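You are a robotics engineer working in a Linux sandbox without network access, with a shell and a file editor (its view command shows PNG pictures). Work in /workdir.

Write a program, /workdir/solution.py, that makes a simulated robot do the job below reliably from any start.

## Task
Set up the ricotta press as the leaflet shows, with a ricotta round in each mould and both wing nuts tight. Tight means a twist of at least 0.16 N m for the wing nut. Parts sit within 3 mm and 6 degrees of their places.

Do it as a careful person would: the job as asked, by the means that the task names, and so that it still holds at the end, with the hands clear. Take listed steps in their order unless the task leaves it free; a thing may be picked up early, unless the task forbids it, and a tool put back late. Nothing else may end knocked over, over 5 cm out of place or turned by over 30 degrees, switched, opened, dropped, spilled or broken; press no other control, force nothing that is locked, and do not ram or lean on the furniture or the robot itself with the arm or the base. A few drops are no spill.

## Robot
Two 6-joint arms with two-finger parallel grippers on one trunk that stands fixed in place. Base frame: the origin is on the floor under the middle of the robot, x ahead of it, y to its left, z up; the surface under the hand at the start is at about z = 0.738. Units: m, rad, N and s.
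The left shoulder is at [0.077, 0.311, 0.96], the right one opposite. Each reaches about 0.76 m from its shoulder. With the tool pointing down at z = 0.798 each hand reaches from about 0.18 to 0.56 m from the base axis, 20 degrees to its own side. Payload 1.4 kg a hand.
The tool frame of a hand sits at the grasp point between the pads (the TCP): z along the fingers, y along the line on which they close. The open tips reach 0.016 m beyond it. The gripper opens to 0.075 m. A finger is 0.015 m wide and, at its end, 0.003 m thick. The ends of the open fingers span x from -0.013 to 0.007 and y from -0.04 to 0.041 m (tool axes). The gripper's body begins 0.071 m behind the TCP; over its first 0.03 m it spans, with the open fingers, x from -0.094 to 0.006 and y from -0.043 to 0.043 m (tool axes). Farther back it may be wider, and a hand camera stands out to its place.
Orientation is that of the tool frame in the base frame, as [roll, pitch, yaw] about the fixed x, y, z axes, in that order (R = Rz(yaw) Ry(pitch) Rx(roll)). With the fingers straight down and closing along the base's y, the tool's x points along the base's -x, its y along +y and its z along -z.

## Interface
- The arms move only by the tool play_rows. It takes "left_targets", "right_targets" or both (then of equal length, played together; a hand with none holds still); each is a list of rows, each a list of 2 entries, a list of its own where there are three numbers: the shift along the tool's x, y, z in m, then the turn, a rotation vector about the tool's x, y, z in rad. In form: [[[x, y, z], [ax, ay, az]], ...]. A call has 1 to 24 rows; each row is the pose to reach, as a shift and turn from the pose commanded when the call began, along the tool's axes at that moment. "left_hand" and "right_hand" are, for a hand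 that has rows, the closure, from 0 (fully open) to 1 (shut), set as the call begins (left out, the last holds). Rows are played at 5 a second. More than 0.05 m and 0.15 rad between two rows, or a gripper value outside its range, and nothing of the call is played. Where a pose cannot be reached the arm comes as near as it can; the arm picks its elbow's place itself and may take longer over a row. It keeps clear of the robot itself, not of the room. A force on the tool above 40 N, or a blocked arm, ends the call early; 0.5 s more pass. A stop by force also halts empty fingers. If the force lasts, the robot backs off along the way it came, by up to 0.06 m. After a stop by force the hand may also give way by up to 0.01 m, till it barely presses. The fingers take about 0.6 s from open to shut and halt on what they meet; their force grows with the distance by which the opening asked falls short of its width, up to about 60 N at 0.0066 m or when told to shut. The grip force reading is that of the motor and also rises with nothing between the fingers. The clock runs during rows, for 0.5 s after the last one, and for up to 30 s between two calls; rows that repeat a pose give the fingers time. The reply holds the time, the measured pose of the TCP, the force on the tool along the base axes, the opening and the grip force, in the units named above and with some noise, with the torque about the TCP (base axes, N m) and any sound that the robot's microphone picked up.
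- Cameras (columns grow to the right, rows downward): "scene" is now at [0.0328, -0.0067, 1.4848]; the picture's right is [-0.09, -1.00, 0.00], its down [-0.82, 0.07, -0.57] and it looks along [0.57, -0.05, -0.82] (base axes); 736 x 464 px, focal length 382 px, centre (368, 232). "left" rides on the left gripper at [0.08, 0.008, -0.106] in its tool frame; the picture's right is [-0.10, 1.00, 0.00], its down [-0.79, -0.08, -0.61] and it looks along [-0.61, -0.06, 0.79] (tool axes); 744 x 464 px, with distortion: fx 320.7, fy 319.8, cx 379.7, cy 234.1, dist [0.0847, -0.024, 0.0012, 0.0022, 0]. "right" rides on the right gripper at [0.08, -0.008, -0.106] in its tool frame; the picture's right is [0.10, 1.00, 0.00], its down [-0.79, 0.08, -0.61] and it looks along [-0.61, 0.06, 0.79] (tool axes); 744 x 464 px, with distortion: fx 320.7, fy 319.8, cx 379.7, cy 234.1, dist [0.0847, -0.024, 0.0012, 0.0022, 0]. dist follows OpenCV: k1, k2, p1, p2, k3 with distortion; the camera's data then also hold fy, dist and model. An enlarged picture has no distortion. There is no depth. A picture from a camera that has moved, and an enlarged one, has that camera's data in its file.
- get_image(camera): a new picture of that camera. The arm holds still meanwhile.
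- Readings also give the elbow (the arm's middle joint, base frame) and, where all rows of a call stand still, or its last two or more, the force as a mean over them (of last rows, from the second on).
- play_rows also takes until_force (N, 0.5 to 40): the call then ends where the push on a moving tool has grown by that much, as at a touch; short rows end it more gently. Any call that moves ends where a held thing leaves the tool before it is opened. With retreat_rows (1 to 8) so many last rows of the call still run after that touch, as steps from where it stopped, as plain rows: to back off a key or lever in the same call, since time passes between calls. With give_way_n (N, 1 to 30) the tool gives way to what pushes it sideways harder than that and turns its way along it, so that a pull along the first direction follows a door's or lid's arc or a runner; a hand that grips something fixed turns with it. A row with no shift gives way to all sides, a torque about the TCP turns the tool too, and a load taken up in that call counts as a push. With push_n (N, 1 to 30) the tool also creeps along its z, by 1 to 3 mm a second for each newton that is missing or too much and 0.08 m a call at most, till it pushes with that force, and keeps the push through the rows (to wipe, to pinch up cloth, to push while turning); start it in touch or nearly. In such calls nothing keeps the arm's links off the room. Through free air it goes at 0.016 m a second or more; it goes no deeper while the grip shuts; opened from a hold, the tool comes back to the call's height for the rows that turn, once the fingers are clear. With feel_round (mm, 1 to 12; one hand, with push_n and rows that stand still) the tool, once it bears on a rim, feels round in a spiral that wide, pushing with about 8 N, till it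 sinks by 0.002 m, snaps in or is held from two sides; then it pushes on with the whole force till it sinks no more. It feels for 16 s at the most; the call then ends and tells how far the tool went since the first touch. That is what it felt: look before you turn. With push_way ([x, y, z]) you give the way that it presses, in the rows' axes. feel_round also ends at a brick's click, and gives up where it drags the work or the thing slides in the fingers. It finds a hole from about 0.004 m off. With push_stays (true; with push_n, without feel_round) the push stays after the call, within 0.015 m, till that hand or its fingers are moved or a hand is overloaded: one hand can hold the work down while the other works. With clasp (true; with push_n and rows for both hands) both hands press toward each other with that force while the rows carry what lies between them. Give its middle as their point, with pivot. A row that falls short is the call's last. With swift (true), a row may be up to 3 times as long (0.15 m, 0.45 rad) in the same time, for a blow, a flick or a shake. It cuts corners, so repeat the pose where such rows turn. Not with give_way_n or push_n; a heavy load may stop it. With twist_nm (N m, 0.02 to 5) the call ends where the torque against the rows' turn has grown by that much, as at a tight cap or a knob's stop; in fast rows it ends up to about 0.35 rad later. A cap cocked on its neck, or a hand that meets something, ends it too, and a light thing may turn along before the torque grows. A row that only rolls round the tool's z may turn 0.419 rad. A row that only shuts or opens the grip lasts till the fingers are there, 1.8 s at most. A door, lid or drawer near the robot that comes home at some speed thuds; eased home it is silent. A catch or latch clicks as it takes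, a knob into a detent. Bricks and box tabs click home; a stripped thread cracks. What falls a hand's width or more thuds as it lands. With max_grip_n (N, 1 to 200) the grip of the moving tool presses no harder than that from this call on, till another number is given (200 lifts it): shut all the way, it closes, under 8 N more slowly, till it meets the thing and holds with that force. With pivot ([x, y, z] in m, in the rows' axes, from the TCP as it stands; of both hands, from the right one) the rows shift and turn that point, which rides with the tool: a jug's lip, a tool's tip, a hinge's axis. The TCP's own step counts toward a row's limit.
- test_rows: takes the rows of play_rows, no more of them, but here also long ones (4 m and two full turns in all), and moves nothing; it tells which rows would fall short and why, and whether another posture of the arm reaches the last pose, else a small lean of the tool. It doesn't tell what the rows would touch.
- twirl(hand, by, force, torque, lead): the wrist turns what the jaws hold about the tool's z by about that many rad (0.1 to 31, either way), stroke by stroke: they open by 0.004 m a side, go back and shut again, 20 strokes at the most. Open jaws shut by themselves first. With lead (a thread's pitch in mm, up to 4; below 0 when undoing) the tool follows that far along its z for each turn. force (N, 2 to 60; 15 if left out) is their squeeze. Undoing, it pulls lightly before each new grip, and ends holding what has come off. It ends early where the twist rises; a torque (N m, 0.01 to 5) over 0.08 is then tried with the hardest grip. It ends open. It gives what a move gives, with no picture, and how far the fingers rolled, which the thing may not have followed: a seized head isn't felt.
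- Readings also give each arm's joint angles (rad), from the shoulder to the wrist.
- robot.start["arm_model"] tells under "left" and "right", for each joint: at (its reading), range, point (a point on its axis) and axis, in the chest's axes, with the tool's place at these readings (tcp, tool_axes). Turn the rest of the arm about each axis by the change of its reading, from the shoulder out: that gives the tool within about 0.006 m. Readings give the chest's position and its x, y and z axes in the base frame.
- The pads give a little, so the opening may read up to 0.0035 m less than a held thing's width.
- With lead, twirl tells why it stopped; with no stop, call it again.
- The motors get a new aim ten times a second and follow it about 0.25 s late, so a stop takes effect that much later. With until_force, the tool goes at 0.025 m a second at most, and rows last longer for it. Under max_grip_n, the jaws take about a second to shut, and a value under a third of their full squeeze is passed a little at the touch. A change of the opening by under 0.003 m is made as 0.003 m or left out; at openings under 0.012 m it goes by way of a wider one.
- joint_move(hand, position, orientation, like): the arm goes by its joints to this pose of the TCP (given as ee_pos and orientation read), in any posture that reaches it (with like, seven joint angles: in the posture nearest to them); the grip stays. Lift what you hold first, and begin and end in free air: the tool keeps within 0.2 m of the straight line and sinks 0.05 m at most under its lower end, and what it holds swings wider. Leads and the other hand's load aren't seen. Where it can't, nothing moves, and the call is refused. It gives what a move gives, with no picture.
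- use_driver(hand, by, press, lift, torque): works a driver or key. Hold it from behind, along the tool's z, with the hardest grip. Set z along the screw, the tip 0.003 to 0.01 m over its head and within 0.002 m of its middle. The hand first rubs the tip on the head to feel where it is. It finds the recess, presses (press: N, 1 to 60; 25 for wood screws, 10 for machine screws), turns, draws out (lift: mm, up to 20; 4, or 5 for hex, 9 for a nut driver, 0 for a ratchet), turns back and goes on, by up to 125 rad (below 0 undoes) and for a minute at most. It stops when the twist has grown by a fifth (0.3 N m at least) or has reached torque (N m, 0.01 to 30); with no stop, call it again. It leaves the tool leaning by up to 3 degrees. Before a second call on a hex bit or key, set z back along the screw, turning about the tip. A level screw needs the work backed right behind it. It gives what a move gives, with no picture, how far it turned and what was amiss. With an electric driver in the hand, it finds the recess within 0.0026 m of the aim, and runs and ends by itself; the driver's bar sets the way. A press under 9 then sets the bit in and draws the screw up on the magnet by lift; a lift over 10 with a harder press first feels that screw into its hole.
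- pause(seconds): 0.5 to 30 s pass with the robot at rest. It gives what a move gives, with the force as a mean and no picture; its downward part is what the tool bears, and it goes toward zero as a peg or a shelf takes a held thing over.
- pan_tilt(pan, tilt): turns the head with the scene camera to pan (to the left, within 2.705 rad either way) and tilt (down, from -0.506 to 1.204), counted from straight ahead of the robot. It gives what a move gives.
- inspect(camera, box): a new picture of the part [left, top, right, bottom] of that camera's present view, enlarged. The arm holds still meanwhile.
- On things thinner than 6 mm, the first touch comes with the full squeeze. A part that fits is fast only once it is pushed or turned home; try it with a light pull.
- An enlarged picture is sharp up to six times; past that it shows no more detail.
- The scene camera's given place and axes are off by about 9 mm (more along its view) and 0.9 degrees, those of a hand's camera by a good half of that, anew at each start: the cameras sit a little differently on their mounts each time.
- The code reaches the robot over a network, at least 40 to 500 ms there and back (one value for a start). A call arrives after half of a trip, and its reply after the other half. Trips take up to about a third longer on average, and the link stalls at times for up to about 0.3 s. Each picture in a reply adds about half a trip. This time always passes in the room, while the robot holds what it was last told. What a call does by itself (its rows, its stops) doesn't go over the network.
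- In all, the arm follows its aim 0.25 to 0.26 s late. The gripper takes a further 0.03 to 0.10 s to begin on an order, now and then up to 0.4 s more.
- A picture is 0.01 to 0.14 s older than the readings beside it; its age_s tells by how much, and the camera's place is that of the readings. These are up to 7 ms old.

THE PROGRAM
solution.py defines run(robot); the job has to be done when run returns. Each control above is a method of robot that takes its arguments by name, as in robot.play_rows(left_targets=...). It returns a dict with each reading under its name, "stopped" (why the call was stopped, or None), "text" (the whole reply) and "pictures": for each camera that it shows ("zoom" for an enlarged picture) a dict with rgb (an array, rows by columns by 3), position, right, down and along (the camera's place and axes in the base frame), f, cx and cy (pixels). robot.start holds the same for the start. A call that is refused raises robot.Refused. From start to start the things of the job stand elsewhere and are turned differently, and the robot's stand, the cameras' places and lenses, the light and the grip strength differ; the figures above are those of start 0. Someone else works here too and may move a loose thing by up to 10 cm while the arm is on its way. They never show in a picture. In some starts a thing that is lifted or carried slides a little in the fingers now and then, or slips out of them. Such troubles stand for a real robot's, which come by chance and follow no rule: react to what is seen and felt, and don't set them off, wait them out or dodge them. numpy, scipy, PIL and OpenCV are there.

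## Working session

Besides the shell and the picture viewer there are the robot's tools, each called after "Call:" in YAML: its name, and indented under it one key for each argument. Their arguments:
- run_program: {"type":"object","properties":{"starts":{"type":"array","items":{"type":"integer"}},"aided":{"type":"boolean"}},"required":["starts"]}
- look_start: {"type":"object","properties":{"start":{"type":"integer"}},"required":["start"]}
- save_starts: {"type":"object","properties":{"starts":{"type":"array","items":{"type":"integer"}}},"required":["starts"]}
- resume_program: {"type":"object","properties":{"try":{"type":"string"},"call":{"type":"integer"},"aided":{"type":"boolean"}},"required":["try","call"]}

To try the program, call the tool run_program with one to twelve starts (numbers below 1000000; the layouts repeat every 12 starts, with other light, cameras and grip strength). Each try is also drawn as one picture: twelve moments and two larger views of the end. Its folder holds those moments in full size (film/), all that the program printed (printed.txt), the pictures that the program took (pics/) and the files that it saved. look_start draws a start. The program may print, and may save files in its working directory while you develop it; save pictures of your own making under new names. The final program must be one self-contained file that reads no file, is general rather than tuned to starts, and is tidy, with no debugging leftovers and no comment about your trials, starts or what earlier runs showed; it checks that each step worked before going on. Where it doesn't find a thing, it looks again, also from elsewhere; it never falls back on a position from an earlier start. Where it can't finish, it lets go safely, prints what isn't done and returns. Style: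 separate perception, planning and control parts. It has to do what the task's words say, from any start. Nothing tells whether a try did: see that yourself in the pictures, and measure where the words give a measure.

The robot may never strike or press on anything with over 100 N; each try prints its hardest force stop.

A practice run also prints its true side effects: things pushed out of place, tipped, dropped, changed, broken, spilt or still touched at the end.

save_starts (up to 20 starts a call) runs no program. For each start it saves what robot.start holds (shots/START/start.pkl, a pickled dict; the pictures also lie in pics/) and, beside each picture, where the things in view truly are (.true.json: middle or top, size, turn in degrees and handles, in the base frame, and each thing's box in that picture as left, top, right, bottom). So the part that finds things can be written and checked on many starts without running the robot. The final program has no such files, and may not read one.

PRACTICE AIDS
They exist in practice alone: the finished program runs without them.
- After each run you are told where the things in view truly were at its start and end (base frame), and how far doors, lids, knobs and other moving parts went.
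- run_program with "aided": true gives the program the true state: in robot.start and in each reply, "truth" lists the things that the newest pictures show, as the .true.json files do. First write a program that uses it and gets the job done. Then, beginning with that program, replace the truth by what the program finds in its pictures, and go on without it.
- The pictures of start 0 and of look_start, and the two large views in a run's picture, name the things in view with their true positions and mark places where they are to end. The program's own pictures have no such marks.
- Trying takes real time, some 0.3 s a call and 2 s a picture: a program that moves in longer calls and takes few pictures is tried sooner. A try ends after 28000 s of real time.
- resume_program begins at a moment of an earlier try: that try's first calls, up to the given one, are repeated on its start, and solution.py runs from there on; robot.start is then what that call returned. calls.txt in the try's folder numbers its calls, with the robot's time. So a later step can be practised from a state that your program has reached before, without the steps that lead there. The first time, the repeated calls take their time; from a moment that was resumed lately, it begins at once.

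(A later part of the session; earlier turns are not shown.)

```bash
cd /workdir && cat dev/p5_bench.py
```

```text
# ----------------------------------------------------------------------------
# Perception: what is where on the bench
# ----------------------------------------------------------------------------
ENDS = (-1, 1)
SEAT_X = {"mould": RING_X, "round": RING_X, "follower": RING_X, "bar": 0.0, "spacer": ROD_X, "nut": ROD_X}
SEAT_Z = {"mould": 26.3, "round": 30.0, "follower": 74.0, "bar": 124.0, "spacer": 140.0, "nut": 160.0}
THREAD_PITCH = 1.3
WORK_AREA = np.array([[0.22, -0.62], [0.76, 0.62]])
TABLE_GUESS = 0.741


class Trouble(Exception):
    """A step has not gone as it should."""


class Bench:
    """The press, the parts and the trays, in the frame that the scene camera gives."""

    def __init__(self):
        self.table, self.scale, self.scale_doubt = TABLE_GUESS, 1.0, 0.025
        self.shapes = part_shapes(self.scale)
        self.press, self.trays, self.loose, self.seated = None, [], [], {}
        self.free_spots = []

    def size(self, millimetres):
        return millimetres * MM * self.scale

    def body(self, kind, pose):
        return Body(self.shapes[kind], pose, kind)

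    def rod(self, end):
        return self.body("rod", self.press.pose @ shifted(end * self.size(ROD_X), 0, self.size(ROD_TOP)))

    def seat(self, kind, end):
        return self.press.pose @ shifted(end * self.size(SEAT_X[kind]), 0, self.size(SEAT_Z[kind]))

    def mouth(self, kind, end):
        """The place where the foot of a part enters its seat."""
        if kind in ("round", "follower"):
            return self.seated["mould", end].place + self.size(HEIGHT["mould"]) * UP
        return apply(self.press.pose, self.size(np.array([end * SEAT_X[kind], 0, RING_TOP if kind == "mould" else ROD_TOP])))

    def assembly(self):
        return [self.press, *map(self.rod, ENDS), *self.seated.values()] if self.press else []

    def everything(self):
        return [*self.assembly(), *self.loose, *self.trays]

    def move_press(self, pose):
        motion = pose @ inverse(self.press.pose)
        for body in (self.press, *self.seated.values()):
            body.pose = motion @ body.pose

    def turn_nut(self, end, angle):
        """Note that a nut has turned, and so run along its thread."""
        nut = self.seated["nut", end]
        rise = max(self.size(THREAD_PITCH) * angle / (2 * np.pi), self.seat("nut", end)[2, 3] - nut.place[2])
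        nut.pose = raised(nut.pose @ turned(2, angle), rise)

    def rescale(self, scale, eye):
        """Take the parts to be of another size, and so at another distance from the scene camera."""
        factor, self.scale, self.shapes = scale / self.scale, scale, part_shapes(scale)
        self.table, self.scale_doubt = eye[2] + factor * (self.table - eye[2]), 0.005
        self.free_spots = [eye + factor * (spot - eye) for spot in self.free_spots]
        for body in (self.press, *self.seated.values(), *self.loose, *self.trays):
            body.pose = rigid(body.pose[:3, :3], eye + factor * (body.place - eye))
            body.shape = self.shapes.get(body.kind, body.shape)

    def open_seats(self, kind):
        return [end for end in ([0] if kind == "bar" else ENDS) if (kind, end) not in self.seated]

    def middle(self, part):
        return apply(part.pose, self.size(HEIGHT[part.kind]) / 2 * UP)

    def floor_at(self, place):
        """The height of the table, a tray or the press's base, whichever is under place."""
        point = np.array([[*place[:2], self.table + 2 * MM]])
        if self.press.distance(point)[0] <= 0:
            return self.table + self.size(SEAT_Z["mould"])
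        return self.table + TRAY_FLOOR * any(tray.distance(point)[0] <= 0 for tray in self.trays)

    def resting(self, part, place):
        """The part, turned as it is, with its middle over place and its lowest edge on the floor."""
        drop = part.points[:, 2].min() - self.floor_at(place)
        return part.at(shifted(*(place - self.middle(part))[:2], -drop) @ part.pose)

    def landed(self, part, view):
        """The part moved along the line of sight to where it rests on the press, a tray or the table."""
        middle = self.middle(part)
        for floor in self.table + np.array([self.size(SEAT_Z["mould"]), TRAY_FLOOR, 0]):
            place = view.on_level(view.project(middle), floor + middle[2] - part.points[:, 2].min())[0]
            if self.floor_at(place) > floor - MM:
                break
        return self.resting(part, place)

    def is_on_press(self, part):
        return self.floor_at(self.middle(part)) > self.table + TRAY_RIM

    def missing(self, kind):
        return len(self.open_seats(kind)) - sum(part.kind == kind for part in self.loose)


class Camera:
    """Takes enlarged pictures of given points."""

    def __init__(self, link, name, picture):
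        self.link, self.name, self.wide = link, name, View(picture)
        self.distortion = picture["dist"][:2] if "dist" in picture else (0.0, 0.0)

    def pixels(self, local):
        flat = np.clip(local[:, :2] / np.maximum(local[:, 2:], 0.02), -1.2, 1.2)
        squared = np.sum(flat ** 2, axis=1, keepdims=True)
        return self.wide.centre + self.wide.focal * flat * (
            1 + self.distortion[0] * squared + self.distortion[1] * squared ** 2)

    def enlarge(self, local):
        """A picture that takes in these points, given in the camera's own frame."""
        size = self.wide.size
        pixels = np.clip(self.pixels(local), 0, size)
        low, high = pixels.min(axis=0), pixels.max(axis=0)
        half = size / 2 * np.clip(np.max((high - low) / size), 0.2, 1.0)
        middle = np.clip((low + high) / 2, half, size - half)
        box = [float(edge) for edge in (*(middle - half), *(middle + half))]
        return View(self.link.call("inspect", camera=self.name, box=box)["pictures"]["zoom"])


def box_around(bodies, margin):
    """Corner points of the room that the bodies' edges take up, with a margin."""
    corners = []
    for body in bodies:
        points = body.shape.points
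        corners.append(apply(body.pose, grid(*zip(points.min(axis=0) - margin, points.max(axis=0) + margin))))
    return np.vstack(corners)


def tile(middle, half):
    return middle + grid([-half, half], [-half, half], [0, 0.05])


class Surveyor:
    """Finds the press and the trays with the scene camera."""

    def __init__(self, link, bench, pan, tilt):
        self.bench = bench
        link.call("pan_tilt", pan=pan, tilt=tilt)
        self.camera = Camera(link, "scene", link.call("get_image", camera="scene")["pictures"]["scene"])
        self.eye = self.camera.wide.eye

    def view_of(self, points):
        return self.camera.enlarge(apply(inverse(self.camera.wide.pose), points))

    def find_press(self, scales):
        """Sweep the middle of the table for the drip tray; its size in the picture gives the scale."""
        bench, found = self.bench, []
        for y in (0.0, 0.2, -0.2):
            middle = np.array([0.48, y, bench.table])
            view, shapes = self.view_of(tile(middle, 0.27)), {part_shapes(s)["press"]: s for s in scales}
            for body in sweep(view, shapes, bench.size(34.5), middle, 0.3, np.arange(0, 180, 5) * DEG, 3, shrink=3):
                fit = refine([view], [body], body.pose, [0.02, 0.02, 0.03, 0.01, 0.01, 0.05])
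                found.append((fit.score, shapes[body.shape], fit.motion @ body.pose))
            score, scale, pose = max(found, key=lambda entry: entry[0])
            if score > 0.42:
                factor = (self.eye[2] - bench.table) / (self.eye[2] - pose[2, 3])
                return upright(self.eye + factor * (pose[:3, 3] - self.eye), yaw_of(pose)), scale * factor
        return None

    def survey_press(self):
        """Find the press; tells whether it is seen."""
        bench = self.bench
        found = not bench.seated and self.find_press([bench.scale] if bench.press else np.linspace(0.9, 1.1, 6))
        if found:
            pose, scale = found
            if not bench.press:
                bench.scale, bench.shapes = scale, part_shapes(scale)
            bench.press = bench.body("press", pose)
        return bool(found or bench.press and self.follow_press())

    def follow_press(self):
        """Find the press again, with what is on it, near where it was."""
        bench = self.bench
        for spread, turns in ((0.008, [0]), (0.05, np.arange(-60, 61, 4) * DEG)):
            view = self.view_of(box_around(bench.assembly(), 0.02 + 2 * spread))
            fit = search([view], bench.assembly(), bench.press.pose,
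                         [spread, spread, 0.004, 0.01, 0.01, 5 * spread], turns=turns)
            if fit.score > 0.36:
                pose = fit.motion @ bench.press.pose
                place = view.on_level(view.project(pose[:3, 3]), bench.table)[0]
                bench.move_press(upright(place, yaw_of(pose)))
                return True
        return False

    def survey_trays(self):
        """The trays are the large blue patches."""
        bench = self.bench
        middle = np.array([0.5, 0.0, bench.table + TRAY_RIM])
        view = self.view_of(grid(*WORK_AREA.T, [bench.table]))
        top = view.from_above(middle, 0.66, cell=2 * MM)
        red, _, blue = cv2.GaussianBlur(top.rgb.astype(np.float32), (0, 0), 1).transpose(2, 0, 1)
        blueness = (blue - red) / (blue + red + 10)
        middle_rows = blueness[len(blue) * 2 // 5:len(blue) * 3 // 5]
        mask = np.uint8(blueness > np.percentile(middle_rows, 92) - 0.1)
        mask = cv2.morphologyEx(mask, cv2.MORPH_OPEN, np.ones((3, 3)))
        bench.trays, beside = [], np.ones_like(mask)
        for contour in cv2.findContours(mask, cv2.RETR_EXTERNAL, cv2.CHAIN_APPROX_SIMPLE)[0]:
            box = cv2.boxPoints(cv2.minAreaRect(contour))
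            corners = top.on_level(box, middle[2])
            long, wide = sorted((corners[1] - corners[0], corners[2] - corners[1]), key=norm, reverse=True)
            if 0.2 < norm(long) < 0.45 and 0.09 < norm(wide) < 0.3:
                pose = upright([*corners.mean(axis=0)[:2], bench.table], np.arctan2(long[1], long[0]))
                bench.trays.append(Body(tray_shape(norm(long) / 2, norm(wide) / 2), pose, "tray"))
                cv2.fillConvexPoly(beside, box.astype(np.int32), 0)
        bench.free_spots = self.find_free_spots(top, mask > beside, beside)

    @staticmethod
    def find_free_spots(top, bare_tray, beside):
        """Places in the view from above with nothing but bare tray, or bare table near a tray, around them."""
        def inset(mask):
            return cv2.distanceTransform(np.uint8(mask), cv2.DIST_L2, 3) / top.focal

        away = inset(beside)
        around = (away > 0.01) & (away < 0.06)
        if not around.any():
            return []
        colour = np.log(cv2.blur(top.rgb.astype(np.float32), (5, 5)) + 10)
        table = np.linalg.norm(colour - np.median(colour[around], axis=0), axis=2) < 0.45
        free = (inset(table & (away > 0)) > 0.045) & (away < 0.1) | (inset(bare_tray) > 0.036)
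        return top.on_level(10 * np.argwhere(free[::10, ::10])[:, ::-1], top.eye[2] - 1)


class PartFinder:
    """Finds loose parts in the pictures that view_of takes: first roughly in tiles, then close up."""

    EDGE_HEIGHT = {"mould": 60, "round": 43, "bar": 16, "follower": 8, "spacer": 20, "nut": 12}
    LEAST_SCORE = {"mould": 0.36, "round": 0.36, "bar": 0.4, "follower": 0.3, "spacer": 0.39, "nut": 0.28}
    LEANS = {"mould": (0, 15, 90, 180), "round": (0, 15, 90), "bar": (0, 15), "follower": (0, 20, 105),
             "spacer": (0, 90), "nut": (0, 20)}

    def __init__(self, bench, view_of, middles, half, colours):
        self.bench, self.view_of, self.half, self.colours = bench, view_of, half, colours
        self.tiles = [(view_of(tile(middle, half)), middle) for middle in middles]

    def find(self, kind, number, fallen=False):
        """Add up to so many parts of a kind to the bench's loose ones."""
        bench, tried, found = self.bench, [], []
        guess = self.guess_fallen if fallen else self.guess_standing
        guesses = [each for view, middle in self.tiles if number > 0 for each in guess(view, middle, kind)]
        for _, place in sorted(guesses, key=lambda entry: -entry[0]):
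            if len(tried) < number + 4 and (fallen or len(found) < number) and self.is_vacant(place, tried):
                score, part, colour = self.identify(kind, place)
                tried.append(part)
                if score > self.LEAST_SCORE[kind] and self.is_vacant(bench.middle(part), [each for _, each in found]):
                    found.append((score, part))
                    self.colours.setdefault(kind, colour)
        bench.loose += [part for _, part in sorted(found, key=lambda entry: -entry[0])[:number]]

    def is_vacant(self, place, more=()):
        return all(body.distance(place[None])[0] > 0.004 for body in [*self.bench.assembly(), *self.bench.loose, *more])

    def fitted(self, view, part, blurs):
        """The part laid onto the picture's edges and then on the floor; with its score and the evidence for it."""
        bench, others = self.bench, [*self.bench.assembly(), *self.bench.loose]
        lean = 1e-4 + 0.03 * np.sin(lean_of(part.pose)) + 0.24 * abs(np.sin(2 * lean_of(part.pose)))
        fit = refine([view], [part], rigid(None, bench.middle(part)), [0.004, 0.004, 0.003, lean, lean, 0.15],
                     others, blurs=blurs)
        part = part.at(fit.motion @ part.pose)
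        score, evidence = view.support_for(part, others, 0.4)
        if part.kind in self.colours and part.kind != "nut":
            score -= 0.6 * max(norm(view.colour_of(part) - self.colours[part.kind]) - 0.45, 0)
        return score, evidence, bench.landed(part, view)

    def guess_standing(self, view, middle, kind):
        bench, guesses = self.bench, []
        yaws = np.arange(0, 180, 3) * DEG if kind == "bar" else [0]
        height = bench.size(self.EDGE_HEIGHT[kind])
        for body in sweep(view, [bench.shapes[kind]], height, middle, self.half + 0.01, yaws, 8):
            for yaw in np.arange(0, 180, 15) * DEG if kind == "nut" else [0]:
                part = bench.body(kind, body.pose @ turned(2, yaw))
                if self.is_vacant(bench.middle(part)):
                    guesses.append((self.fitted(view, part, (2, 1.5, 1.2))[0], bench.middle(part)))
        return guesses

    def guess_fallen(self, view, middle, kind):
        maps = view.edge_maps(2, ignored=[*self.bench.assembly(), *self.bench.loose])
        seeds = [seed for place in middle + self.half * grid([-0.58, 0, 0.58], [-0.5, 0, 0.5], [0])
                 for seed in self.seeds(view, maps, kind, place, 0.36 * self.half)[:4]]
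        fits = [self.fitted(view, part, (3, 2, 1.5, 1.2)) for part in seeds]
        return [(score, self.bench.middle(part)) for score, _, part in fits]

    def seeds(self, view, maps, kind, place, radius):
        """A part in all the ways that it may rest, each at its likeliest spot near place; the likeliest first."""
        bench, seeds = self.bench, []
        reach = int(radius * view.focal / norm(place - view.eye) / 2)
        for lean in self.LEANS[kind]:
            step = 4 if kind == "bar" else 15 if kind == "nut" or 45 < lean < 135 else 60 if lean % 180 else 360
            for yaw in np.arange(0, 360, step) * DEG:
                part = bench.resting(bench.body(kind, turned(2, yaw) @ turned(0, lean * DEG)), place)
                middle, (_, pixels, normals) = bench.middle(part), view.outline([part], spacing=4)
                if len(pixels) > 20:
                    score, cell = peaks_of(correlate(maps, pixels, normals, 2, reach), 1)[0]
                    spot = view.on_level(view.project(middle) + 2 * (cell - reach), middle[2])[0]
                    seeds.append((score, part.at(rigid(None, spot - middle) @ part.pose)))
        return [bench.landed(part, view) for _, part in sorted(seeds, key=lambda seed: -seed[0])]

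    def identify(self, kind, place):
        """How well a part of this kind is seen close up at place, and how it rests there."""
        half = 0.13 if kind == "bar" else 0.05
        view = self.view_of(place + grid([-half, half], [-half, half], [0]))
        seeds = self.seeds(view, view.edge_maps(2), kind, place, 0.015)
        standing = [part for part in seeds if lean_of(part.pose) < 0.01]
        fits = [self.fitted(view, part, (4, 2, 1.5, 1.2)) for part in standing[:3] + seeds[:8]]
        score, _, part = max(fits, key=lambda fit: fit[1] * (1.25 if lean_of(fit[2].pose) < 0.01 else 1))
        return score, part, view.colour_of(part)
```

```bash
cd /workdir && cat dev/p6_hand.py
```

```text
# ----------------------------------------------------------------------------
# Control: one arm with its gripper
# ----------------------------------------------------------------------------
class Link:
    """The robot's controls, with the newest readings kept at hand."""

    def __init__(self, robot):
        self.robot, self.readings = robot, dict(robot.start)

    def call(self, control, **arguments):
        try:
            reply = getattr(self.robot, control)(**arguments)
        except self.robot.Refused as refusal:
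            raise Trouble(f"{control} was refused: {refusal}") from refusal
        self.readings.update(reply)
        return reply


class Hand:
    """Moves one gripper in the bench's frame.

    The readings are off by a shift of the wrist and by a turn about it that
    swings along with the arm's plane.  The hand's camera measures both; doubt
    is how far they may have drifted since.
    """

    def __init__(self, link, side):
        self.link, self.side = link, side
        self.offset, self.skew = np.zeros(3), np.eye(3)
        self.doubt = np.array([0.018, 3 * DEG])
        self.aim = self.reading
        self.free_lag = np.zeros(6)
        self.gripping, self.held, self.grasp = False, None, np.eye(4)

    def read(self, name):
        return np.array(self.link.readings[f"{self.side}_{name}"], float)

    @property
    def opening(self):
        return float(self.read("opening"))

    @property
    def reading(self):
        return rigid(Rotation.from_euler("xyz", self.read("orientation")).as_matrix(), self.read("ee_pos"))

    def plane_of(self, wrist):
        return turned(2, bearing(self.side, wrist))[:3, :3]

    @property
    def pose(self):
        wrist = apply(self.reading, WRIST_IN_TOOL)
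        plane = self.plane_of(wrist)
        return rigid(plane @ self.skew @ plane.T @ self.reading[:3, :3], wrist + self.offset) @ shifted(*-WRIST_IN_TOOL)

    @property
    def place(self):
        return self.pose[:3, 3]

    def as_read(self, pose):
        wrist = apply(pose, WRIST_IN_TOOL) - self.offset
        plane = self.plane_of(wrist)
        return rigid(plane @ self.skew.T @ plane.T @ pose[:3, :3], wrist) @ shifted(*-WRIST_IN_TOOL)

    def seen_at(self, pose):
        wrist = apply(self.reading, WRIST_IN_TOOL)
        plane = self.plane_of(wrist)
        self.skew = plane.T @ pose[:3, :3] @ self.reading[:3, :3].T @ plane
        self.offset = apply(pose, WRIST_IN_TOOL) - wrist

    def carried(self, tool=None):
        """The held part where it is now, or where it would be with the tool at another pose."""
        return self.held.at((self.pose if tool is None else tool) @ self.grasp)

    def margin(self, pose):
        return reach_margin(self.side, self.as_read(pose))

    def play(self, poses, hold=1, **options):
        """Shift the arm's aim as the tool would go from its present pose through these poses.

        Tells whether a rising torque ended the move; any other stop is trouble.
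        """
        start, was = self.reading, np.eye(4)
        steps = [inverse(start) @ self.as_read(pose) for pose in poses]
        steps += steps[-1:] * hold
        for first in range(0, len(steps), 24):
            chunk = [inverse(was) @ step for step in steps[first:first + 24]]
            rows = [[twist[:3].tolist(), twist[3:].tolist()] for twist in map(to_twist, chunk)]
            reply = self.link.call("play_rows", **{f"{self.side}_targets": rows}, **options)
            was, self.aim = was @ chunk[-1], self.aim @ chunk[-1]
            if reply["stopped"] or "out of reach" in reply["text"]:
                self.aim = displaced(self.reading, self.free_lag)
            if reply["stopped"]:
                break
        distance, angle = apart(start, self.reading)
        growth = np.array([0.04 * distance + 0.002 * angle, 0.08 * distance + 0.02 * angle])
        self.doubt = np.maximum(self.doubt, np.minimum(self.doubt + growth, [0.008, 1.5 * DEG]))
        if reply["stopped"] and "torque grew" not in reply["stopped"]:
            raise Trouble(f"the {self.side} arm {reply['stopped']}")
        return bool(reply["stopped"])

    def go(self, waypoints, step=0.03, ending=()):
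        """Move through free air."""
        self.play([*poses_along([self.pose, *waypoints], step, 0.14, eased=True), *ending])

    def settle(self, goal, tolerance=2 * MM, lever=0.04, tries=4):
        """Go to a pose; a dying shake at the end frees the joints of their friction."""
        for _ in range(tries):
            aim = displaced(goal, -self.strain)
            self.go([aim], 0.014, shaken(aim))
            self.free_lag = self.lag()
            miss = difference(goal, self.pose)
            if norm(miss[:3] * [1, 1, 0.4]) < tolerance and norm(miss[3:] * [0.5, 0.5, 1]) * lever < tolerance:
                break

    def lag(self):
        return difference(self.aim, self.reading)

    @property
    def strain(self):
        """How far the aim has run ahead of the tool since it last hung free: a shift and a turn."""
        return self.lag() - self.free_lag

    def nudge(self, shift, turn=(0, 0, 0), step=0.006):
        goal = displaced(self.pose, np.concatenate([shift, turn]))
        self.play(poses_along([self.pose, goal], step, 0.1))

    def swing(self, centre, angle, step, sink=0.0, **options):
        """Turn about the vertical through centre; tells whether a rising torque ended it."""
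        count = int(abs(angle) / step) + 1
        shares = np.arange(1, count + 1) / count
        return self.play([shifted(z=-sink * k) @ swung(self.pose, centre, angle * k) for k in shares], **options)

    def relax(self):
        """Take the strain out of the arm."""
        strain = self.strain
        self.nudge(-strain[:3], -strain[3:])

    def open_to(self, width):
        self.gripping = False
        self.play([self.pose], **{f"{self.side}_hand": float(np.clip(1 - width / FULL_OPENING, 0, 1))})

    def shut(self, force):
        """Close the fingers with this force and tell how far apart they came to rest."""
        self.gripping = True
        for _ in range(10):
            before = self.opening
            self.play([self.pose], hold=3, max_grip_n=force, **{f"{self.side}_hand": 1.0})
            if abs(self.opening - before) < 0.4 * MM:
                break
        return self.opening


# ----------------------------------------------------------------------------
# Perception: the camera on a hand
# ----------------------------------------------------------------------------
class Eye:
    """Tells where a hand is among the things on the bench, and how it holds a part."""

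    def __init__(self, hand, bench, picture):
        self.hand, self.bench = hand, bench
        self.camera = Camera(hand.link, hand.side, picture)
        self.mount = inverse(hand.reading) @ self.camera.wide.pose
        self.correction, self.calibrated = np.eye(4), False

    def pose_for(self, tool):
        return tool @ self.correction @ self.mount

    def view_of(self, points):
        hand = self.hand
        view = self.camera.enlarge(apply(inverse(self.pose_for(hand.pose)), points))
        view.pose = hand.pose @ self.correction @ inverse(hand.reading) @ view.pose
        view.screens = [Body(finger_screen(hand.opening), hand.pose)]
        return view

    def calibrate(self):
        """Find how the camera sits on its mount from the picture of the open fingers."""
        tool = self.hand.pose
        fingers = Body(finger_shape(self.hand.opening), tool)
        view = self.view_of(apply(tool, grid([0.007], [-0.055, 0.055], [0.03, -0.025])))
        view.screens, fits = [], []
        for depth in (-0.014, 0.0, 0.014):
            guess = rigid(None, depth * view.pose[:3, 2])
            rough = search([view], [fingers.at(guess @ tool)], view.pose, [0.003, 0.003, 0.008, 0.007, 0.007, 0.007])
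            fits.append(refine([view], [fingers], view.pose, [0.003, 0.003, 0.009, 0.007, 0.007, 0.007],
                               twist=to_twist(inverse(view.pose) @ rough.motion @ guess @ view.pose),
                               blurs=(6, 4, 3, 2, 1.5, 1)))
        fit = max(fits, key=lambda each: each.merit)
        if fit.score > 0.6:
            self.correction, self.calibrated = inverse(tool) @ inverse(fit.motion) @ tool @ self.correction, True

    def locate(self, view, bodies, least=0.3):
        """Correct the hand's pose so that these bodies appear where the picture has them."""
        hand = self.hand
        frame = rigid(None, hand.place)
        others = [body for body in self.bench.everything() if body.kind != "rod" and body not in bodies]
        spread = np.repeat(hand.doubt + [MM, 0.3 * DEG], 3)
        turns = np.array([0, -1, 1] if spread[5] > 0.03 else [0]) * spread[5]
        fit = search([view], bodies, frame, spread, others + ([hand.carried()] if hand.held else []), turns)
        if fit.score < least or fit.count < 25:
            return False
        self.shift(view, inverse(fit.motion))
        hand.doubt = np.minimum(hand.doubt, [1.5 * MM, 0.7 * DEG])
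        return True

    def shift(self, view, motion):
        self.hand.seen_at(motion @ self.hand.pose)
        view.pose = motion @ view.pose
        view.screens = [body.at(motion @ body.pose) for body in view.screens]

    def pinpoint(self, view, body, spread, others=(), lean=0.004):
        """Where a body is that may have slid and turned by about spread and tipped by lean; and how well it fits."""
        turn = spread / 0.03 if body.kind == "bar" else spread / 0.01 if body.kind == "nut" else lean
        others = [*others, *([self.hand.carried()] if self.hand.held else [])]
        fit = search([view], [body], rigid(None, body.points.mean(axis=0)),
                     [spread, spread, 0.6 * MM + 0.03 * lean, lean, lean, turn], others)
        return fit.motion @ body.pose, fit.score

    def find_again(self, view, part):
        """Correct the pose of a loose part, which need not stand straight; tells whether it is there."""
        others = [body for body in [*self.bench.assembly(), *self.bench.loose] if body is not part]
        pose, score = self.pinpoint(view, part, 0.005, others, lean=0.12)
        if lean_of(part.pose) < 8 * DEG:
            straight, as_good = self.pinpoint(view, part.at(upright(part.place, yaw_of(part.pose))), 0.005, others)
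            if as_good > score - 0.08 or lean_of(pose) < 4 * DEG:
                pose, score = upright(straight[:3, 3], yaw_of(straight)), as_good
        if score > 0.35:
            part.pose = pose
        return score > 0.35

    def centre_on(self, rod):
        """Correct the hand's place so that the top of this rod appears exactly where it is seen."""
        view = self.view_of(box_around([rod], 0.012))
        pose, score = self.pinpoint(view, rod, 1.2 * MM, self.bench.seated.values())
        if score > 0.45:
            self.shift(view, rigid(None, rod.place - pose[:3, 3]))

    def judge_seat(self, part):
        """Whether a part, given at its seat, is "seated", "askew" or "absent"; its pose is corrected."""
        view = self.view_of(box_around([part, part.at(raised(part.pose, 0.015))], 0.01))
        others = [body for body in self.bench.assembly() if body is not part]
        turn = {"nut": 0.1, "bar": 0.006}.get(part.kind, 1e-4)
        turns = np.arange(0, 180, 15) * DEG if part.kind == "nut" else [0]
        fits = []
        for guess in (part.at(part.pose @ turned(2, angle)) for angle in turns):
            fit = refine([view], [guess], guess.pose, [0.5 * MM, 0.5 * MM, 0.1 * MM, 0.001, 0.001, turn], others)
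            fits.append((fit.score, fit.motion @ guess.pose))
        score, pose = max(fits, key=lambda entry: entry[0])
        part.pose = upright([*pose[:2, 3], part.place[2]], yaw_of(pose))
        free = search([view], [part], part.pose, [0.003, 0.003, 0.005, 0.08, 0.08, 3 * turn], others)
        loose = part.at(free.motion @ part.pose)
        if free.score > score + 0.06 and np.abs(loose.points - part.points).max() > 0.0065:
            part.pose = loose.pose
            return "askew" if view.support_for(part, others)[0] > 0.3 else "absent"
        return "seated" if max(view.support_for(each, others)[0] for each in (part, loose)) > 0.2 else "absent"

    def weigh_up_grasp(self, view, spread):
        """Correct how the held part lies in the fingers and tell how well it is seen there."""
        hand = self.hand
        part, frame = hand.carried(), hand.pose @ shifted(*PAD) @ turned(0, np.pi / 2)
        others = [body for body in self.bench.everything() if body.kind != "tray"]
        fit = search([view], [part], frame, spread * np.array([1, 1, 0.4, 10, 10, 25]), others)
        slid = search([view], [part], frame, [0.005, 0.005, MM, 0.03, 0.03, 0.2], others, np.arange(-24, 25, 6) * DEG)
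        if slid.merit * min(1.0, 1.2 * slid.count / max(fit.count, 1)) > fit.score + 0.04:
            fit = slid
        if fit.score > 0.3:
            hand.grasp = inverse(hand.pose) @ fit.motion @ part.pose
        return fit.score
```

```bash
cd /workdir && cat dev/p7_plan.py
```

```text
# ----------------------------------------------------------------------------
# Planning: grasps and ways that are within reach and clear of everything
# ----------------------------------------------------------------------------
GRIP_DEPTH = {"mould": 22, "round": 10, "follower": 14, "bar": 6, "spacer": 7, "nut": 4}
JAW_ROOM = {"mould": 0.02, "round": 0.02, "follower": 0.024, "bar": 0.013, "spacer": 0.018, "nut": 0.014}
PEEK = {"bar": (0.0, 0.028, 0.01), "spacer": (0.006, 0.009, 0.014), "nut": (0.006, 0.009, 0.014)}
BAR_GRIP_X = 50.0
LOOK_DISTANCE = 0.075
LEAST_MARGIN = 0.07
STEEPEST = 52 * DEG
FEASIBLE = -0.45
STROKE = (106 * DEG, -90 * DEG)


def pad_pose(place, heading, tilt):
    """The tool's pose with the middle of its pads at place."""
    return tool_pose(place, heading, tilt) @ shifted(*-PAD)


def lowest_tip(tool, opening):
    return apply(tool, grid([-0.005, 0.007], [-opening / 2, opening / 2], [TIP_REACH]))[:, 2].min()


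def backed_off(tool, distance):
    """The tool drawn back on a line between its own axis and the vertical."""
    way = UP - 1.5 * tool[:3, 2]
    return rigid(None, way * distance / norm(way)) @ tool


def park_pose(side):
    return tool_pose([0.19, 0.46 * SIDES[side], 1.0], -25 * DEG * SIDES[side], 10 * DEG)


def holding(grasp, place, heading):
    """The tool's pose that has a part, held as in grasp, upright at place."""
    tool = inverse(grasp)
    return upright(place, heading - heading_of(tool)) @ tool


def best_of(options):
    """The option, a tuple that begins with its worth, that is worth most."""
    return max(options, key=lambda option: option[0], default=(-9.0, None))


class Planner:
    def __init__(self, bench):
        self.bench = bench

    def jaw_gap(self, kind):
        return min(FULL_OPENING, self.bench.size(WIDTH[kind]) + JAW_ROOM[kind])

    def grip_pose(self, part, spin, tilt):
        """The tool's pose on a part: turned by spin about the part's axis and tilted against it."""
        place = (self.bench.size(HEIGHT[part.kind]) - GRIP_DEPTH[part.kind] * MM) * UP
        if part.kind == "bar":
            place = place - self.bench.size(BAR_GRIP_X) * level(spin)
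        tool = part.pose @ pad_pose(place, spin, tilt)
        dip = part.points[:, 2].min() + 3 * MM - lowest_tip(tool, self.jaw_gap(part.kind))
        return raised(tool, np.clip(dip, 0, 5 * MM))

    def clearance(self, tools, points, ignored=(), floor=True):
        """For each tool pose, the least distance from these points of the hand to anything else.

        Without floor, the points may come as low as the table and graze a tray's rim.
        """
        tools = np.asarray(tools)
        points = (points @ tools[:, :3, :3].transpose(0, 2, 1) + tools[:, None, :3, 3]).reshape(-1, 3)
        gaps = (points[:, 2] - self.bench.table) * (1 if floor else 6)
        for body in self.bench.everything():
            if body not in ignored and body.kind not in ignored:
                top = body.place[2] + (0.03 if body.kind in ("rod", "tray") else 0.08)
                near = (points[:, 2] < top + 0.03) & (np.abs(points[:, :2] - body.place[:2]).max(axis=1) < (
                    0.22 if body.kind in ("press", "bar", "tray") else 0.11))
                if near.any():
                    extra = 0.01 if body.kind in ("tray", "press") and not floor else 0
                    gaps[near] = np.minimum(gaps[near], body.distance(points[near]) + extra)
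        return gaps.reshape(len(tools), -1).min(axis=1)

    def comfort(self, hand, tools, opening, ignored=()):
        """From 0 (just feasible) to 1: how much room and reach the hand has at these poses."""
        if tools[0][2, 2] > -np.cos(STEEPEST):
            return -9.0
        reach = min((hand.margin(tool) - LEAST_MARGIN) / 0.2 for tool in tools)
        if reach < -0.25:
            return reach - 1
        points = hand_points(opening)
        tips = points[:, 2] > -0.02
        room = min(self.clearance(tools, points[tips], ignored, floor=False).min(),
                   self.clearance(tools, points[~tips], ignored).min())
        aside = wrapped(heading_of(tools[0]) - bearing(hand.side, tools[0][:3, 3]))
        return min(reach, (room - 0.003) / 0.012, 1.0) - 0.1 * abs(aside) - abs(tools[0][2, 1])

    def taking(self, hand, part, tilt):
        """How well and at which pose the tool grips a part with this tilt against its axis."""
        options = []
        for spin in np.arange(0, 360, 180 if part.kind in ("bar", "nut") else 15) * DEG:
            tool = self.grip_pose(part, spin, tilt)
            tools = [tool, backed_off(tool, 0.03), backed_off(tool, LOOK_DISTANCE), raised(tool, 0.03)]
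            options.append((self.comfort(hand, tools, self.jaw_gap(part.kind), [part]), tool))
        return best_of(options)

    def peek_place(self, hand, kind, mouth, heading):
        """Where to hold a part so that the camera sees both it and the mouth of its seat."""
        ahead, aside, up = PEEK.get(kind, (0.0, 0.0, 0.014))
        inward = np.sign(wrapped(heading - bearing(hand.side, mouth))) or 1
        return mouth + ahead * level(heading) + inward * aside * level(heading + np.pi / 2) + up * UP

    def putting(self, hand, kind, grasp, end):
        """How well and at which heading a part, held as in grasp, goes into a seat."""
        seat, mouth = self.bench.seat(kind, end), self.bench.mouth(kind, end)
        lowest = {"nut": mouth - 0.006 * UP, "round": mouth - 0.024 * UP}.get(kind, seat[:3, 3])
        beneath = {"round": ["mould"], "spacer": ["bar", "rod"], "nut": ["rod"]}.get(kind, [])
        headings = bearing(hand.side, mouth) + np.arange(-90, 91, 15) * DEG
        options = []
        for heading in yaw_of(seat) + np.array([0, np.pi]) if kind == "bar" else headings:
            places = (lowest, mouth + 0.01 * UP, self.peek_place(hand, kind, mouth, heading))
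            tools = [holding(grasp, place, heading) for place in places]
            options.append((self.comfort(hand, tools, self.jaw_gap(kind), beneath), heading))
        return best_of(options)

    def fetching(self, hand, part, end):
        """How well this hand takes a part to a seat, and the tool's pose on the part for that."""
        options = []
        for tilt in np.arange(0, 46, 5) * DEG:
            worth, tool = self.taking(hand, part, tilt)
            more = self.putting(hand, part.kind, inverse(tool) @ part.pose, end)[0] if worth > FEASIBLE else worth
            if more > FEASIBLE:
                options.append((min(worth, more) + 0.1 * max(worth, more) - 0.3 * tilt, tool))
        return best_of(options)

    def righting(self, hand, part):
        """The same for taking a part to set it down again, as nearly upright as can be."""
        options = []
        for tilt in np.arange(-180, 180, 5) * DEG:
            worth, tool = self.taking(hand, part, tilt)
            if worth > FEASIBLE:
                lean = abs(tilt - np.clip(tilt, -20 * DEG, 40 * DEG))
                options.append((3 + min(worth, 0.5) - 0.5 * lean - (lean > 35 * DEG), tool))
        return best_of(options)

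    def setting_down(self, hand):
        """The tool's pose that has the held part on a free spot, so that it stands or can be righted from there."""
        wanted, options = tilt_of(inverse(hand.grasp)), []
        spots = sorted(self.bench.free_spots, key=lambda spot: norm(spot - shoulder_of(hand.side)))[:60]
        for tilt in {np.clip(wanted, low * DEG, high * DEG) for low, high in ((-28, 48), (-18, 38))}:
            lean = abs(wanted - tilt)
            for spot in spots:
                for heading in bearing(hand.side, spot) + np.arange(-100, 101, 20) * DEG:
                    part = self.bench.resting(hand.carried(tool_pose(spot, heading, tilt)), spot)
                    tool = part.pose @ inverse(hand.grasp)
                    tools = [raised(tool, 0.004), raised(tool, 0.03), backed_off(tool, LOOK_DISTANCE)]
                    if wanted - tilt > 30 * DEG:
                        again = pad_pose(apply(tool, PAD), heading, -22 * DEG)
                        tools += [again, backed_off(again, LOOK_DISTANCE)]
                    room = self.clearance([raised(part.pose, 0.006)], part.shape.points)[0]
                    if room > 0.005:
                        options.append((self.comfort(hand, tools, self.jaw_gap(part.kind)) - 2 * lean, lean, tool))
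        options = [(worth, tool) for worth, lean, tool in options if worth + 2 * lean > FEASIBLE]
        if not options:
            raise Trouble(f"there is no room to set the {hand.held.kind} down")
        return best_of(options)[1]

    def viewing(self, hand, kind, end):
        """How well and from which pose this hand's camera looks into a seat."""
        part = self.bench.body(kind, upright(self.bench.mouth(kind, end), yaw_of(self.bench.press.pose)))
        worth, tool = best_of(self.taking(hand, part, tilt) for tilt in np.array([10, 25, 40]) * DEG)
        return worth, backed_off(tool, 0.045)

    def lookout(self, hand):
        """A pose from which this hand's camera sees behind and beside the press, and the places to look at."""
        press, side = self.bench.press.place, SIDES[hand.side]
        pose = tool_pose([0.4, 0.2 * side, press[2] + 0.24], -65 * DEG * side, 0.0)
        return pose, press + np.array([[0.12, 0.09 * side, 0], [0.12, -0.04 * side, 0], [0.0, 0.14 * side, 0]])

    def hauling(self, hand, end, presses):
        """The tool's poses on a rod while the press goes through these poses, and the reach to spare."""
        def tools(tilt):
            places = [apply(press, [end * self.bench.size(ROD_X), 0, self.bench.size(ROD_TOP) - 0.05]) for press in presses]
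            return [pad_pose(place - 0.005 * level(bearing(hand.side, place)), bearing(hand.side, place), tilt)
                    for place in places]

        def spare(tilt):
            poses = [raised(tool, 0.035) for tool in tools(tilt)]
            return min(0.25, *map(hand.margin, poses)) - 0.1 * tilt

        tilt = max(np.arange(10, 46, 5) * DEG, key=spare)
        return tools(tilt), spare(tilt)

    def turning(self, hand, nut):
        """The tilt at which this hand best swings through half a turn on a nut, and the reach to spare."""
        def spare(tilt):
            headings = bearing(hand.side, nut.place) + np.linspace(*STROKE, 9)
            poses = [self.grip_pose(nut.at(upright(nut.place + 0.006 * UP)), heading, tilt) for heading in headings]
            return min(0.2, *map(hand.margin, poses)) - 0.1 * tilt

        tilt = max(np.arange(0, 26, 5) * DEG, key=spare)
        return tilt, spare(tilt)

    def wound_up(self, hand, nut, tilt):
        """The tool's pose on a nut, turned as far back as the wrist allows."""
        farthest = bearing(hand.side, nut.place) + STROKE[0]
        return self.grip_pose(nut, np.pi * ((farthest - yaw_of(nut.pose)) // np.pi), tilt)

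    def route(self, hand, goal):
        """Waypoints from where the hand is to goal; None if there is no free way."""
        points = hand_points(hand.opening)
        if hand.held:
            points = np.vstack([points, apply(hand.grasp, hand.held.shape.points)])
        for room in (0.03, 0.018, 0.008):
            way = Roadmap(self, hand, points, room + hand.doubt[0]).way(hand.pose, goal)
            if way:
                return way
        return None


class Roadmap:
    """Finds a short way on which these points of a hand keep some room to everything."""

    def __init__(self, planner, hand, points, room):
        self.planner, self.hand, self.points, self.room = planner, hand, points, room

    def clearance(self, poses):
        return self.planner.clearance(poses, self.points)

    def roomy(self, poses, margin=0.03):
        poses = [pose for pose in poses if self.hand.margin(pose) >= margin - 1e-6]
        return [pose for pose, gap in zip(poses, self.clearance(poses)) if gap >= self.room] if poses else []

    def is_free(self, start, goal):
        poses = poses_along([start, goal], 0.012, 0.08)
        least = min(0.03, self.hand.margin(start), self.hand.margin(goal)) - 0.005
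        return (all(self.hand.margin(pose) >= least for pose in poses[::2])
                and self.clearance(poses).min() >= min(self.room, self.clearance([start, goal]).min() - 0.002))

    def escapes(self, pose):
        inward = -level(bearing(self.hand.side, pose[:3, 3]))
        return self.roomy([rigid(None, up * UP + back * inward) @ pose for back in (0, 0.02, 0.05, 0.09, 0.15)
                           for up in (0, 0.02, 0.05, 0.08, 0.12, 0.16, 0.2)], min(0.03, self.hand.margin(pose)))

    def detours(self, start, goal):
        middle, across = between(start, goal, 0.5), np.linspace(-0.12, 0.12, 5)
        places = middle[:3, 3] + grid(across, across, [0.02, 0.08, 0.14])
        return self.roomy([pose for place in places if place[0] > 0.22 for pose in (
            rigid(middle[:3, :3], place), tool_pose(place, bearing(self.hand.side, place), 25 * DEG))])

    def way(self, start, goal):
        leaving, arriving = self.escapes(start), self.escapes(goal)
        poses = [start, goal, *leaving, *arriving, *self.detours(start, goal)]
        places, axes = np.array(poses)[:, :3, 3], np.array(poses)[:, :3, :3].reshape(-1, 9)
        lengths = np.linalg.norm(places[:, None] - places, axis=2) + 0.03 * np.linalg.norm(axes[:, None] - axes, axis=2)
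        costs = lengths + np.where(lengths > 1e-6, 0.02, 1e-6)
        index = np.arange(len(poses)) - 2
        costs[0, (index < 0) | (index >= len(leaving))] = 0
        costs[(index < len(leaving)) | (index >= len(leaving) + len(arriving)), 1] = 0
        checked = set()
        for _ in range(250):
            before, path = dijkstra(costs, indices=0, return_predecessors=True)[1], [1]
            while path[0] > 0:
                path.insert(0, before[path[0]])
            if path[0] < 0:
                break
            for edge in zip(path, path[1:]):
                if edge not in checked and not self.is_free(poses[edge[0]], poses[edge[1]]):
                    costs[edge] = 0
                    break
                checked.add(edge)
            else:
                return [poses[b] for a, b in zip(path, path[1:]) if lengths[a, b] > 1e-6] or [goal]
        return None


class HaulPlanner:
    """Plans how to draw the loose press to where both arms reach all over it.

    Lifted a little by one rod, the press trails its other end like a barrow.
    A state is its x, y and yaw; a move is the end held, a turn and an advance.
    """

    MOVES = grid(ENDS, np.arange(-80, 81, 5) * DEG, np.arange(-0.015, 0.17, 0.015))
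    CELL = 0.005

    def __init__(self, bench):
        self.bench = bench
        self.start = np.array([*bench.press.place[:2], yaw_of(bench.press.pose)])
        rim = grid(np.linspace(-120, 120, 7), np.linspace(-68, 68, 5), [0])[:, :2]
        self.rim = bench.size(rim[(np.abs(rim) == [120, 68]).any(axis=1)])
        self.room = self.map_room()
        self.least_room = min(0.02, self.room_at(self.start[None])[0] - 0.003)
        self.deepest = self.points(self.start[None], self.rim)[..., 0].max() + 0.005
        self.fronts = [min(corners_of(tray), key=lambda corner: corner[0]) for tray in bench.trays]

    def map_room(self):
        bench = self.bench
        xs, ys = (np.arange(low, high, self.CELL) for low, high in WORK_AREA.T)
        points = grid(xs, ys, [bench.table + 3 * MM])
        gaps = [body.distance(points) for body in [*bench.trays, *bench.loose]]
        return np.min([np.ones(len(points)), *gaps], axis=0).reshape(len(ys), len(xs)).T

    @staticmethod
    def points(states, local):
        cos, sin = np.cos(states[:, 2:]), np.sin(states[:, 2:])
        x, y = np.transpose(local)
        return np.stack([states[:, :1] + cos * x - sin * y, states[:, 1:2] + sin * x + cos * y], axis=-1)

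    def room_at(self, states):
        cells = np.round((self.points(states, self.rim) - WORK_AREA[0]) / self.CELL).astype(int)
        cells = np.clip(cells, 0, np.array(self.room.shape) - 1)
        return self.room[cells[..., 0], cells[..., 1]].min(axis=1)

    def hauled(self, states, moves, share=1.0):
        end, turn, advance = moves[:, 0], share * moves[:, 1], share * moves[:, 2]
        yaws = states[:, 2] + np.outer([0, 0.5, 1], turn)
        lengths = end * np.array([-self.bench.size(120) + 0 * turn, advance, self.bench.size(120) + 0 * turn])
        shift = np.column_stack([(lengths * np.cos(yaws)).sum(axis=0), (lengths * np.sin(yaws)).sum(axis=0), turn])
        return states + shift

    def rods(self, states):
        return self.points(states, [(end * self.bench.size(ROD_X), 0) for end in ENDS])

    def misfit(self, states):
        """By how many metres the rods and rings lie beyond the easy reach of the arms."""
        rods = self.rods(states)
        left, right = (np.linalg.norm(rods - shoulder_of(side)[:2], axis=2) for side in SIDES)
        is_left = rods[..., 1] > rods[:, ::-1, 1]
        own, other = np.where(is_left, left, right), np.where(is_left, right - 0.52, left - 0.55)
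        askew = np.abs(wrapped(states[:, 2] - np.pi / 2, np.pi)) - 10 * DEG
        return (np.maximum(own - 0.4, 0) + 0.5 * np.maximum(other, 0)).sum(axis=1) + 0.06 * np.maximum(askew, 0)

    def on_table(self, states):
        """The trays stand on the table, so whatever lies behind their fronts does too."""
        rods = self.rods(states)
        if len(self.fronts) == 2:
            a, b = self.fronts
            front = a[0] + (rods[..., 1] - a[1]) * (b[0] - a[0]) / (b[1] - a[1])
        else:
            front = 0.37
        nearest = min(0.025, np.min(self.rods(self.start[None])[..., 0] - np.mean(front)))
        return (rods[..., 0] - front).min(axis=1) >= nearest

    def effort(self, states, moves):
        """What each move costs; infinite where it cannot be made."""
        possible, reaches = np.ones(len(states), bool), []
        for share in np.linspace(0, 1, 6):
            now = self.hauled(states, moves, share)
            held = self.rods(now)[np.arange(len(now)), (moves[:, 0] > 0).astype(int)]
            reaches.append([np.linalg.norm(held - shoulder_of(side)[:2], axis=1) for side in SIDES])
            if share:
                possible &= (self.room_at(now) >= self.least_room) & self.on_table(now)
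                possible &= self.points(now, self.rim)[..., 0].max(axis=1) <= self.deepest
        reach = np.max(reaches, axis=0).min(axis=0)
        cost = 0.008 + 0.003 * np.abs(moves[:, 1]) + 0.02 * np.abs(moves[:, 2]) + 0.15 * np.maximum(reach - 0.54, 0)
        return np.where(possible & (reach < 0.61), cost, np.inf)

    def next_move(self):
        """The end to hold and the press's poses along the first move of the best plan; None if it stands well."""
        states, spent, firsts = self.start[None], np.zeros(1), None
        best, least = None, self.misfit(states)[0] - 0.004
        for _ in range(4):
            origin, move = (index.ravel() for index in np.indices((len(states), len(self.MOVES))))
            reached = self.hauled(states[origin], self.MOVES[move])
            misfit = self.misfit(reached)
            keep = np.flatnonzero(self.on_table(reached))
            keep = keep[np.argsort(misfit[keep] + spent[origin[keep]])[:40000]]
            total = spent[origin[keep]] + self.effort(states[origin[keep]], self.MOVES[move[keep]])
            order = np.argsort(total + misfit[keep])[:min(500, np.isfinite(total).sum())]
            if not len(order):
                break
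            keep = keep[order]
            states, spent, firsts = reached[keep], total[order], move[keep] if firsts is None else firsts[origin[keep]]
            if spent[0] + misfit[keep[0]] < least:
                best, least = self.MOVES[firsts[0]], spent[0] + misfit[keep[0]]
        if best is None:
            return None
        path = [self.hauled(self.start[None], best[None], share)[0] for share in np.linspace(0, 1, 9)]
        return int(best[0]), [upright((x, y, self.bench.table), yaw) for x, y, yaw in path]


def corners_of(tray):
    x, y = tray.shape.solids[0].offsets[:2]
    return apply(tray.pose, grid([-x, x], [-y, y], [0]))
```

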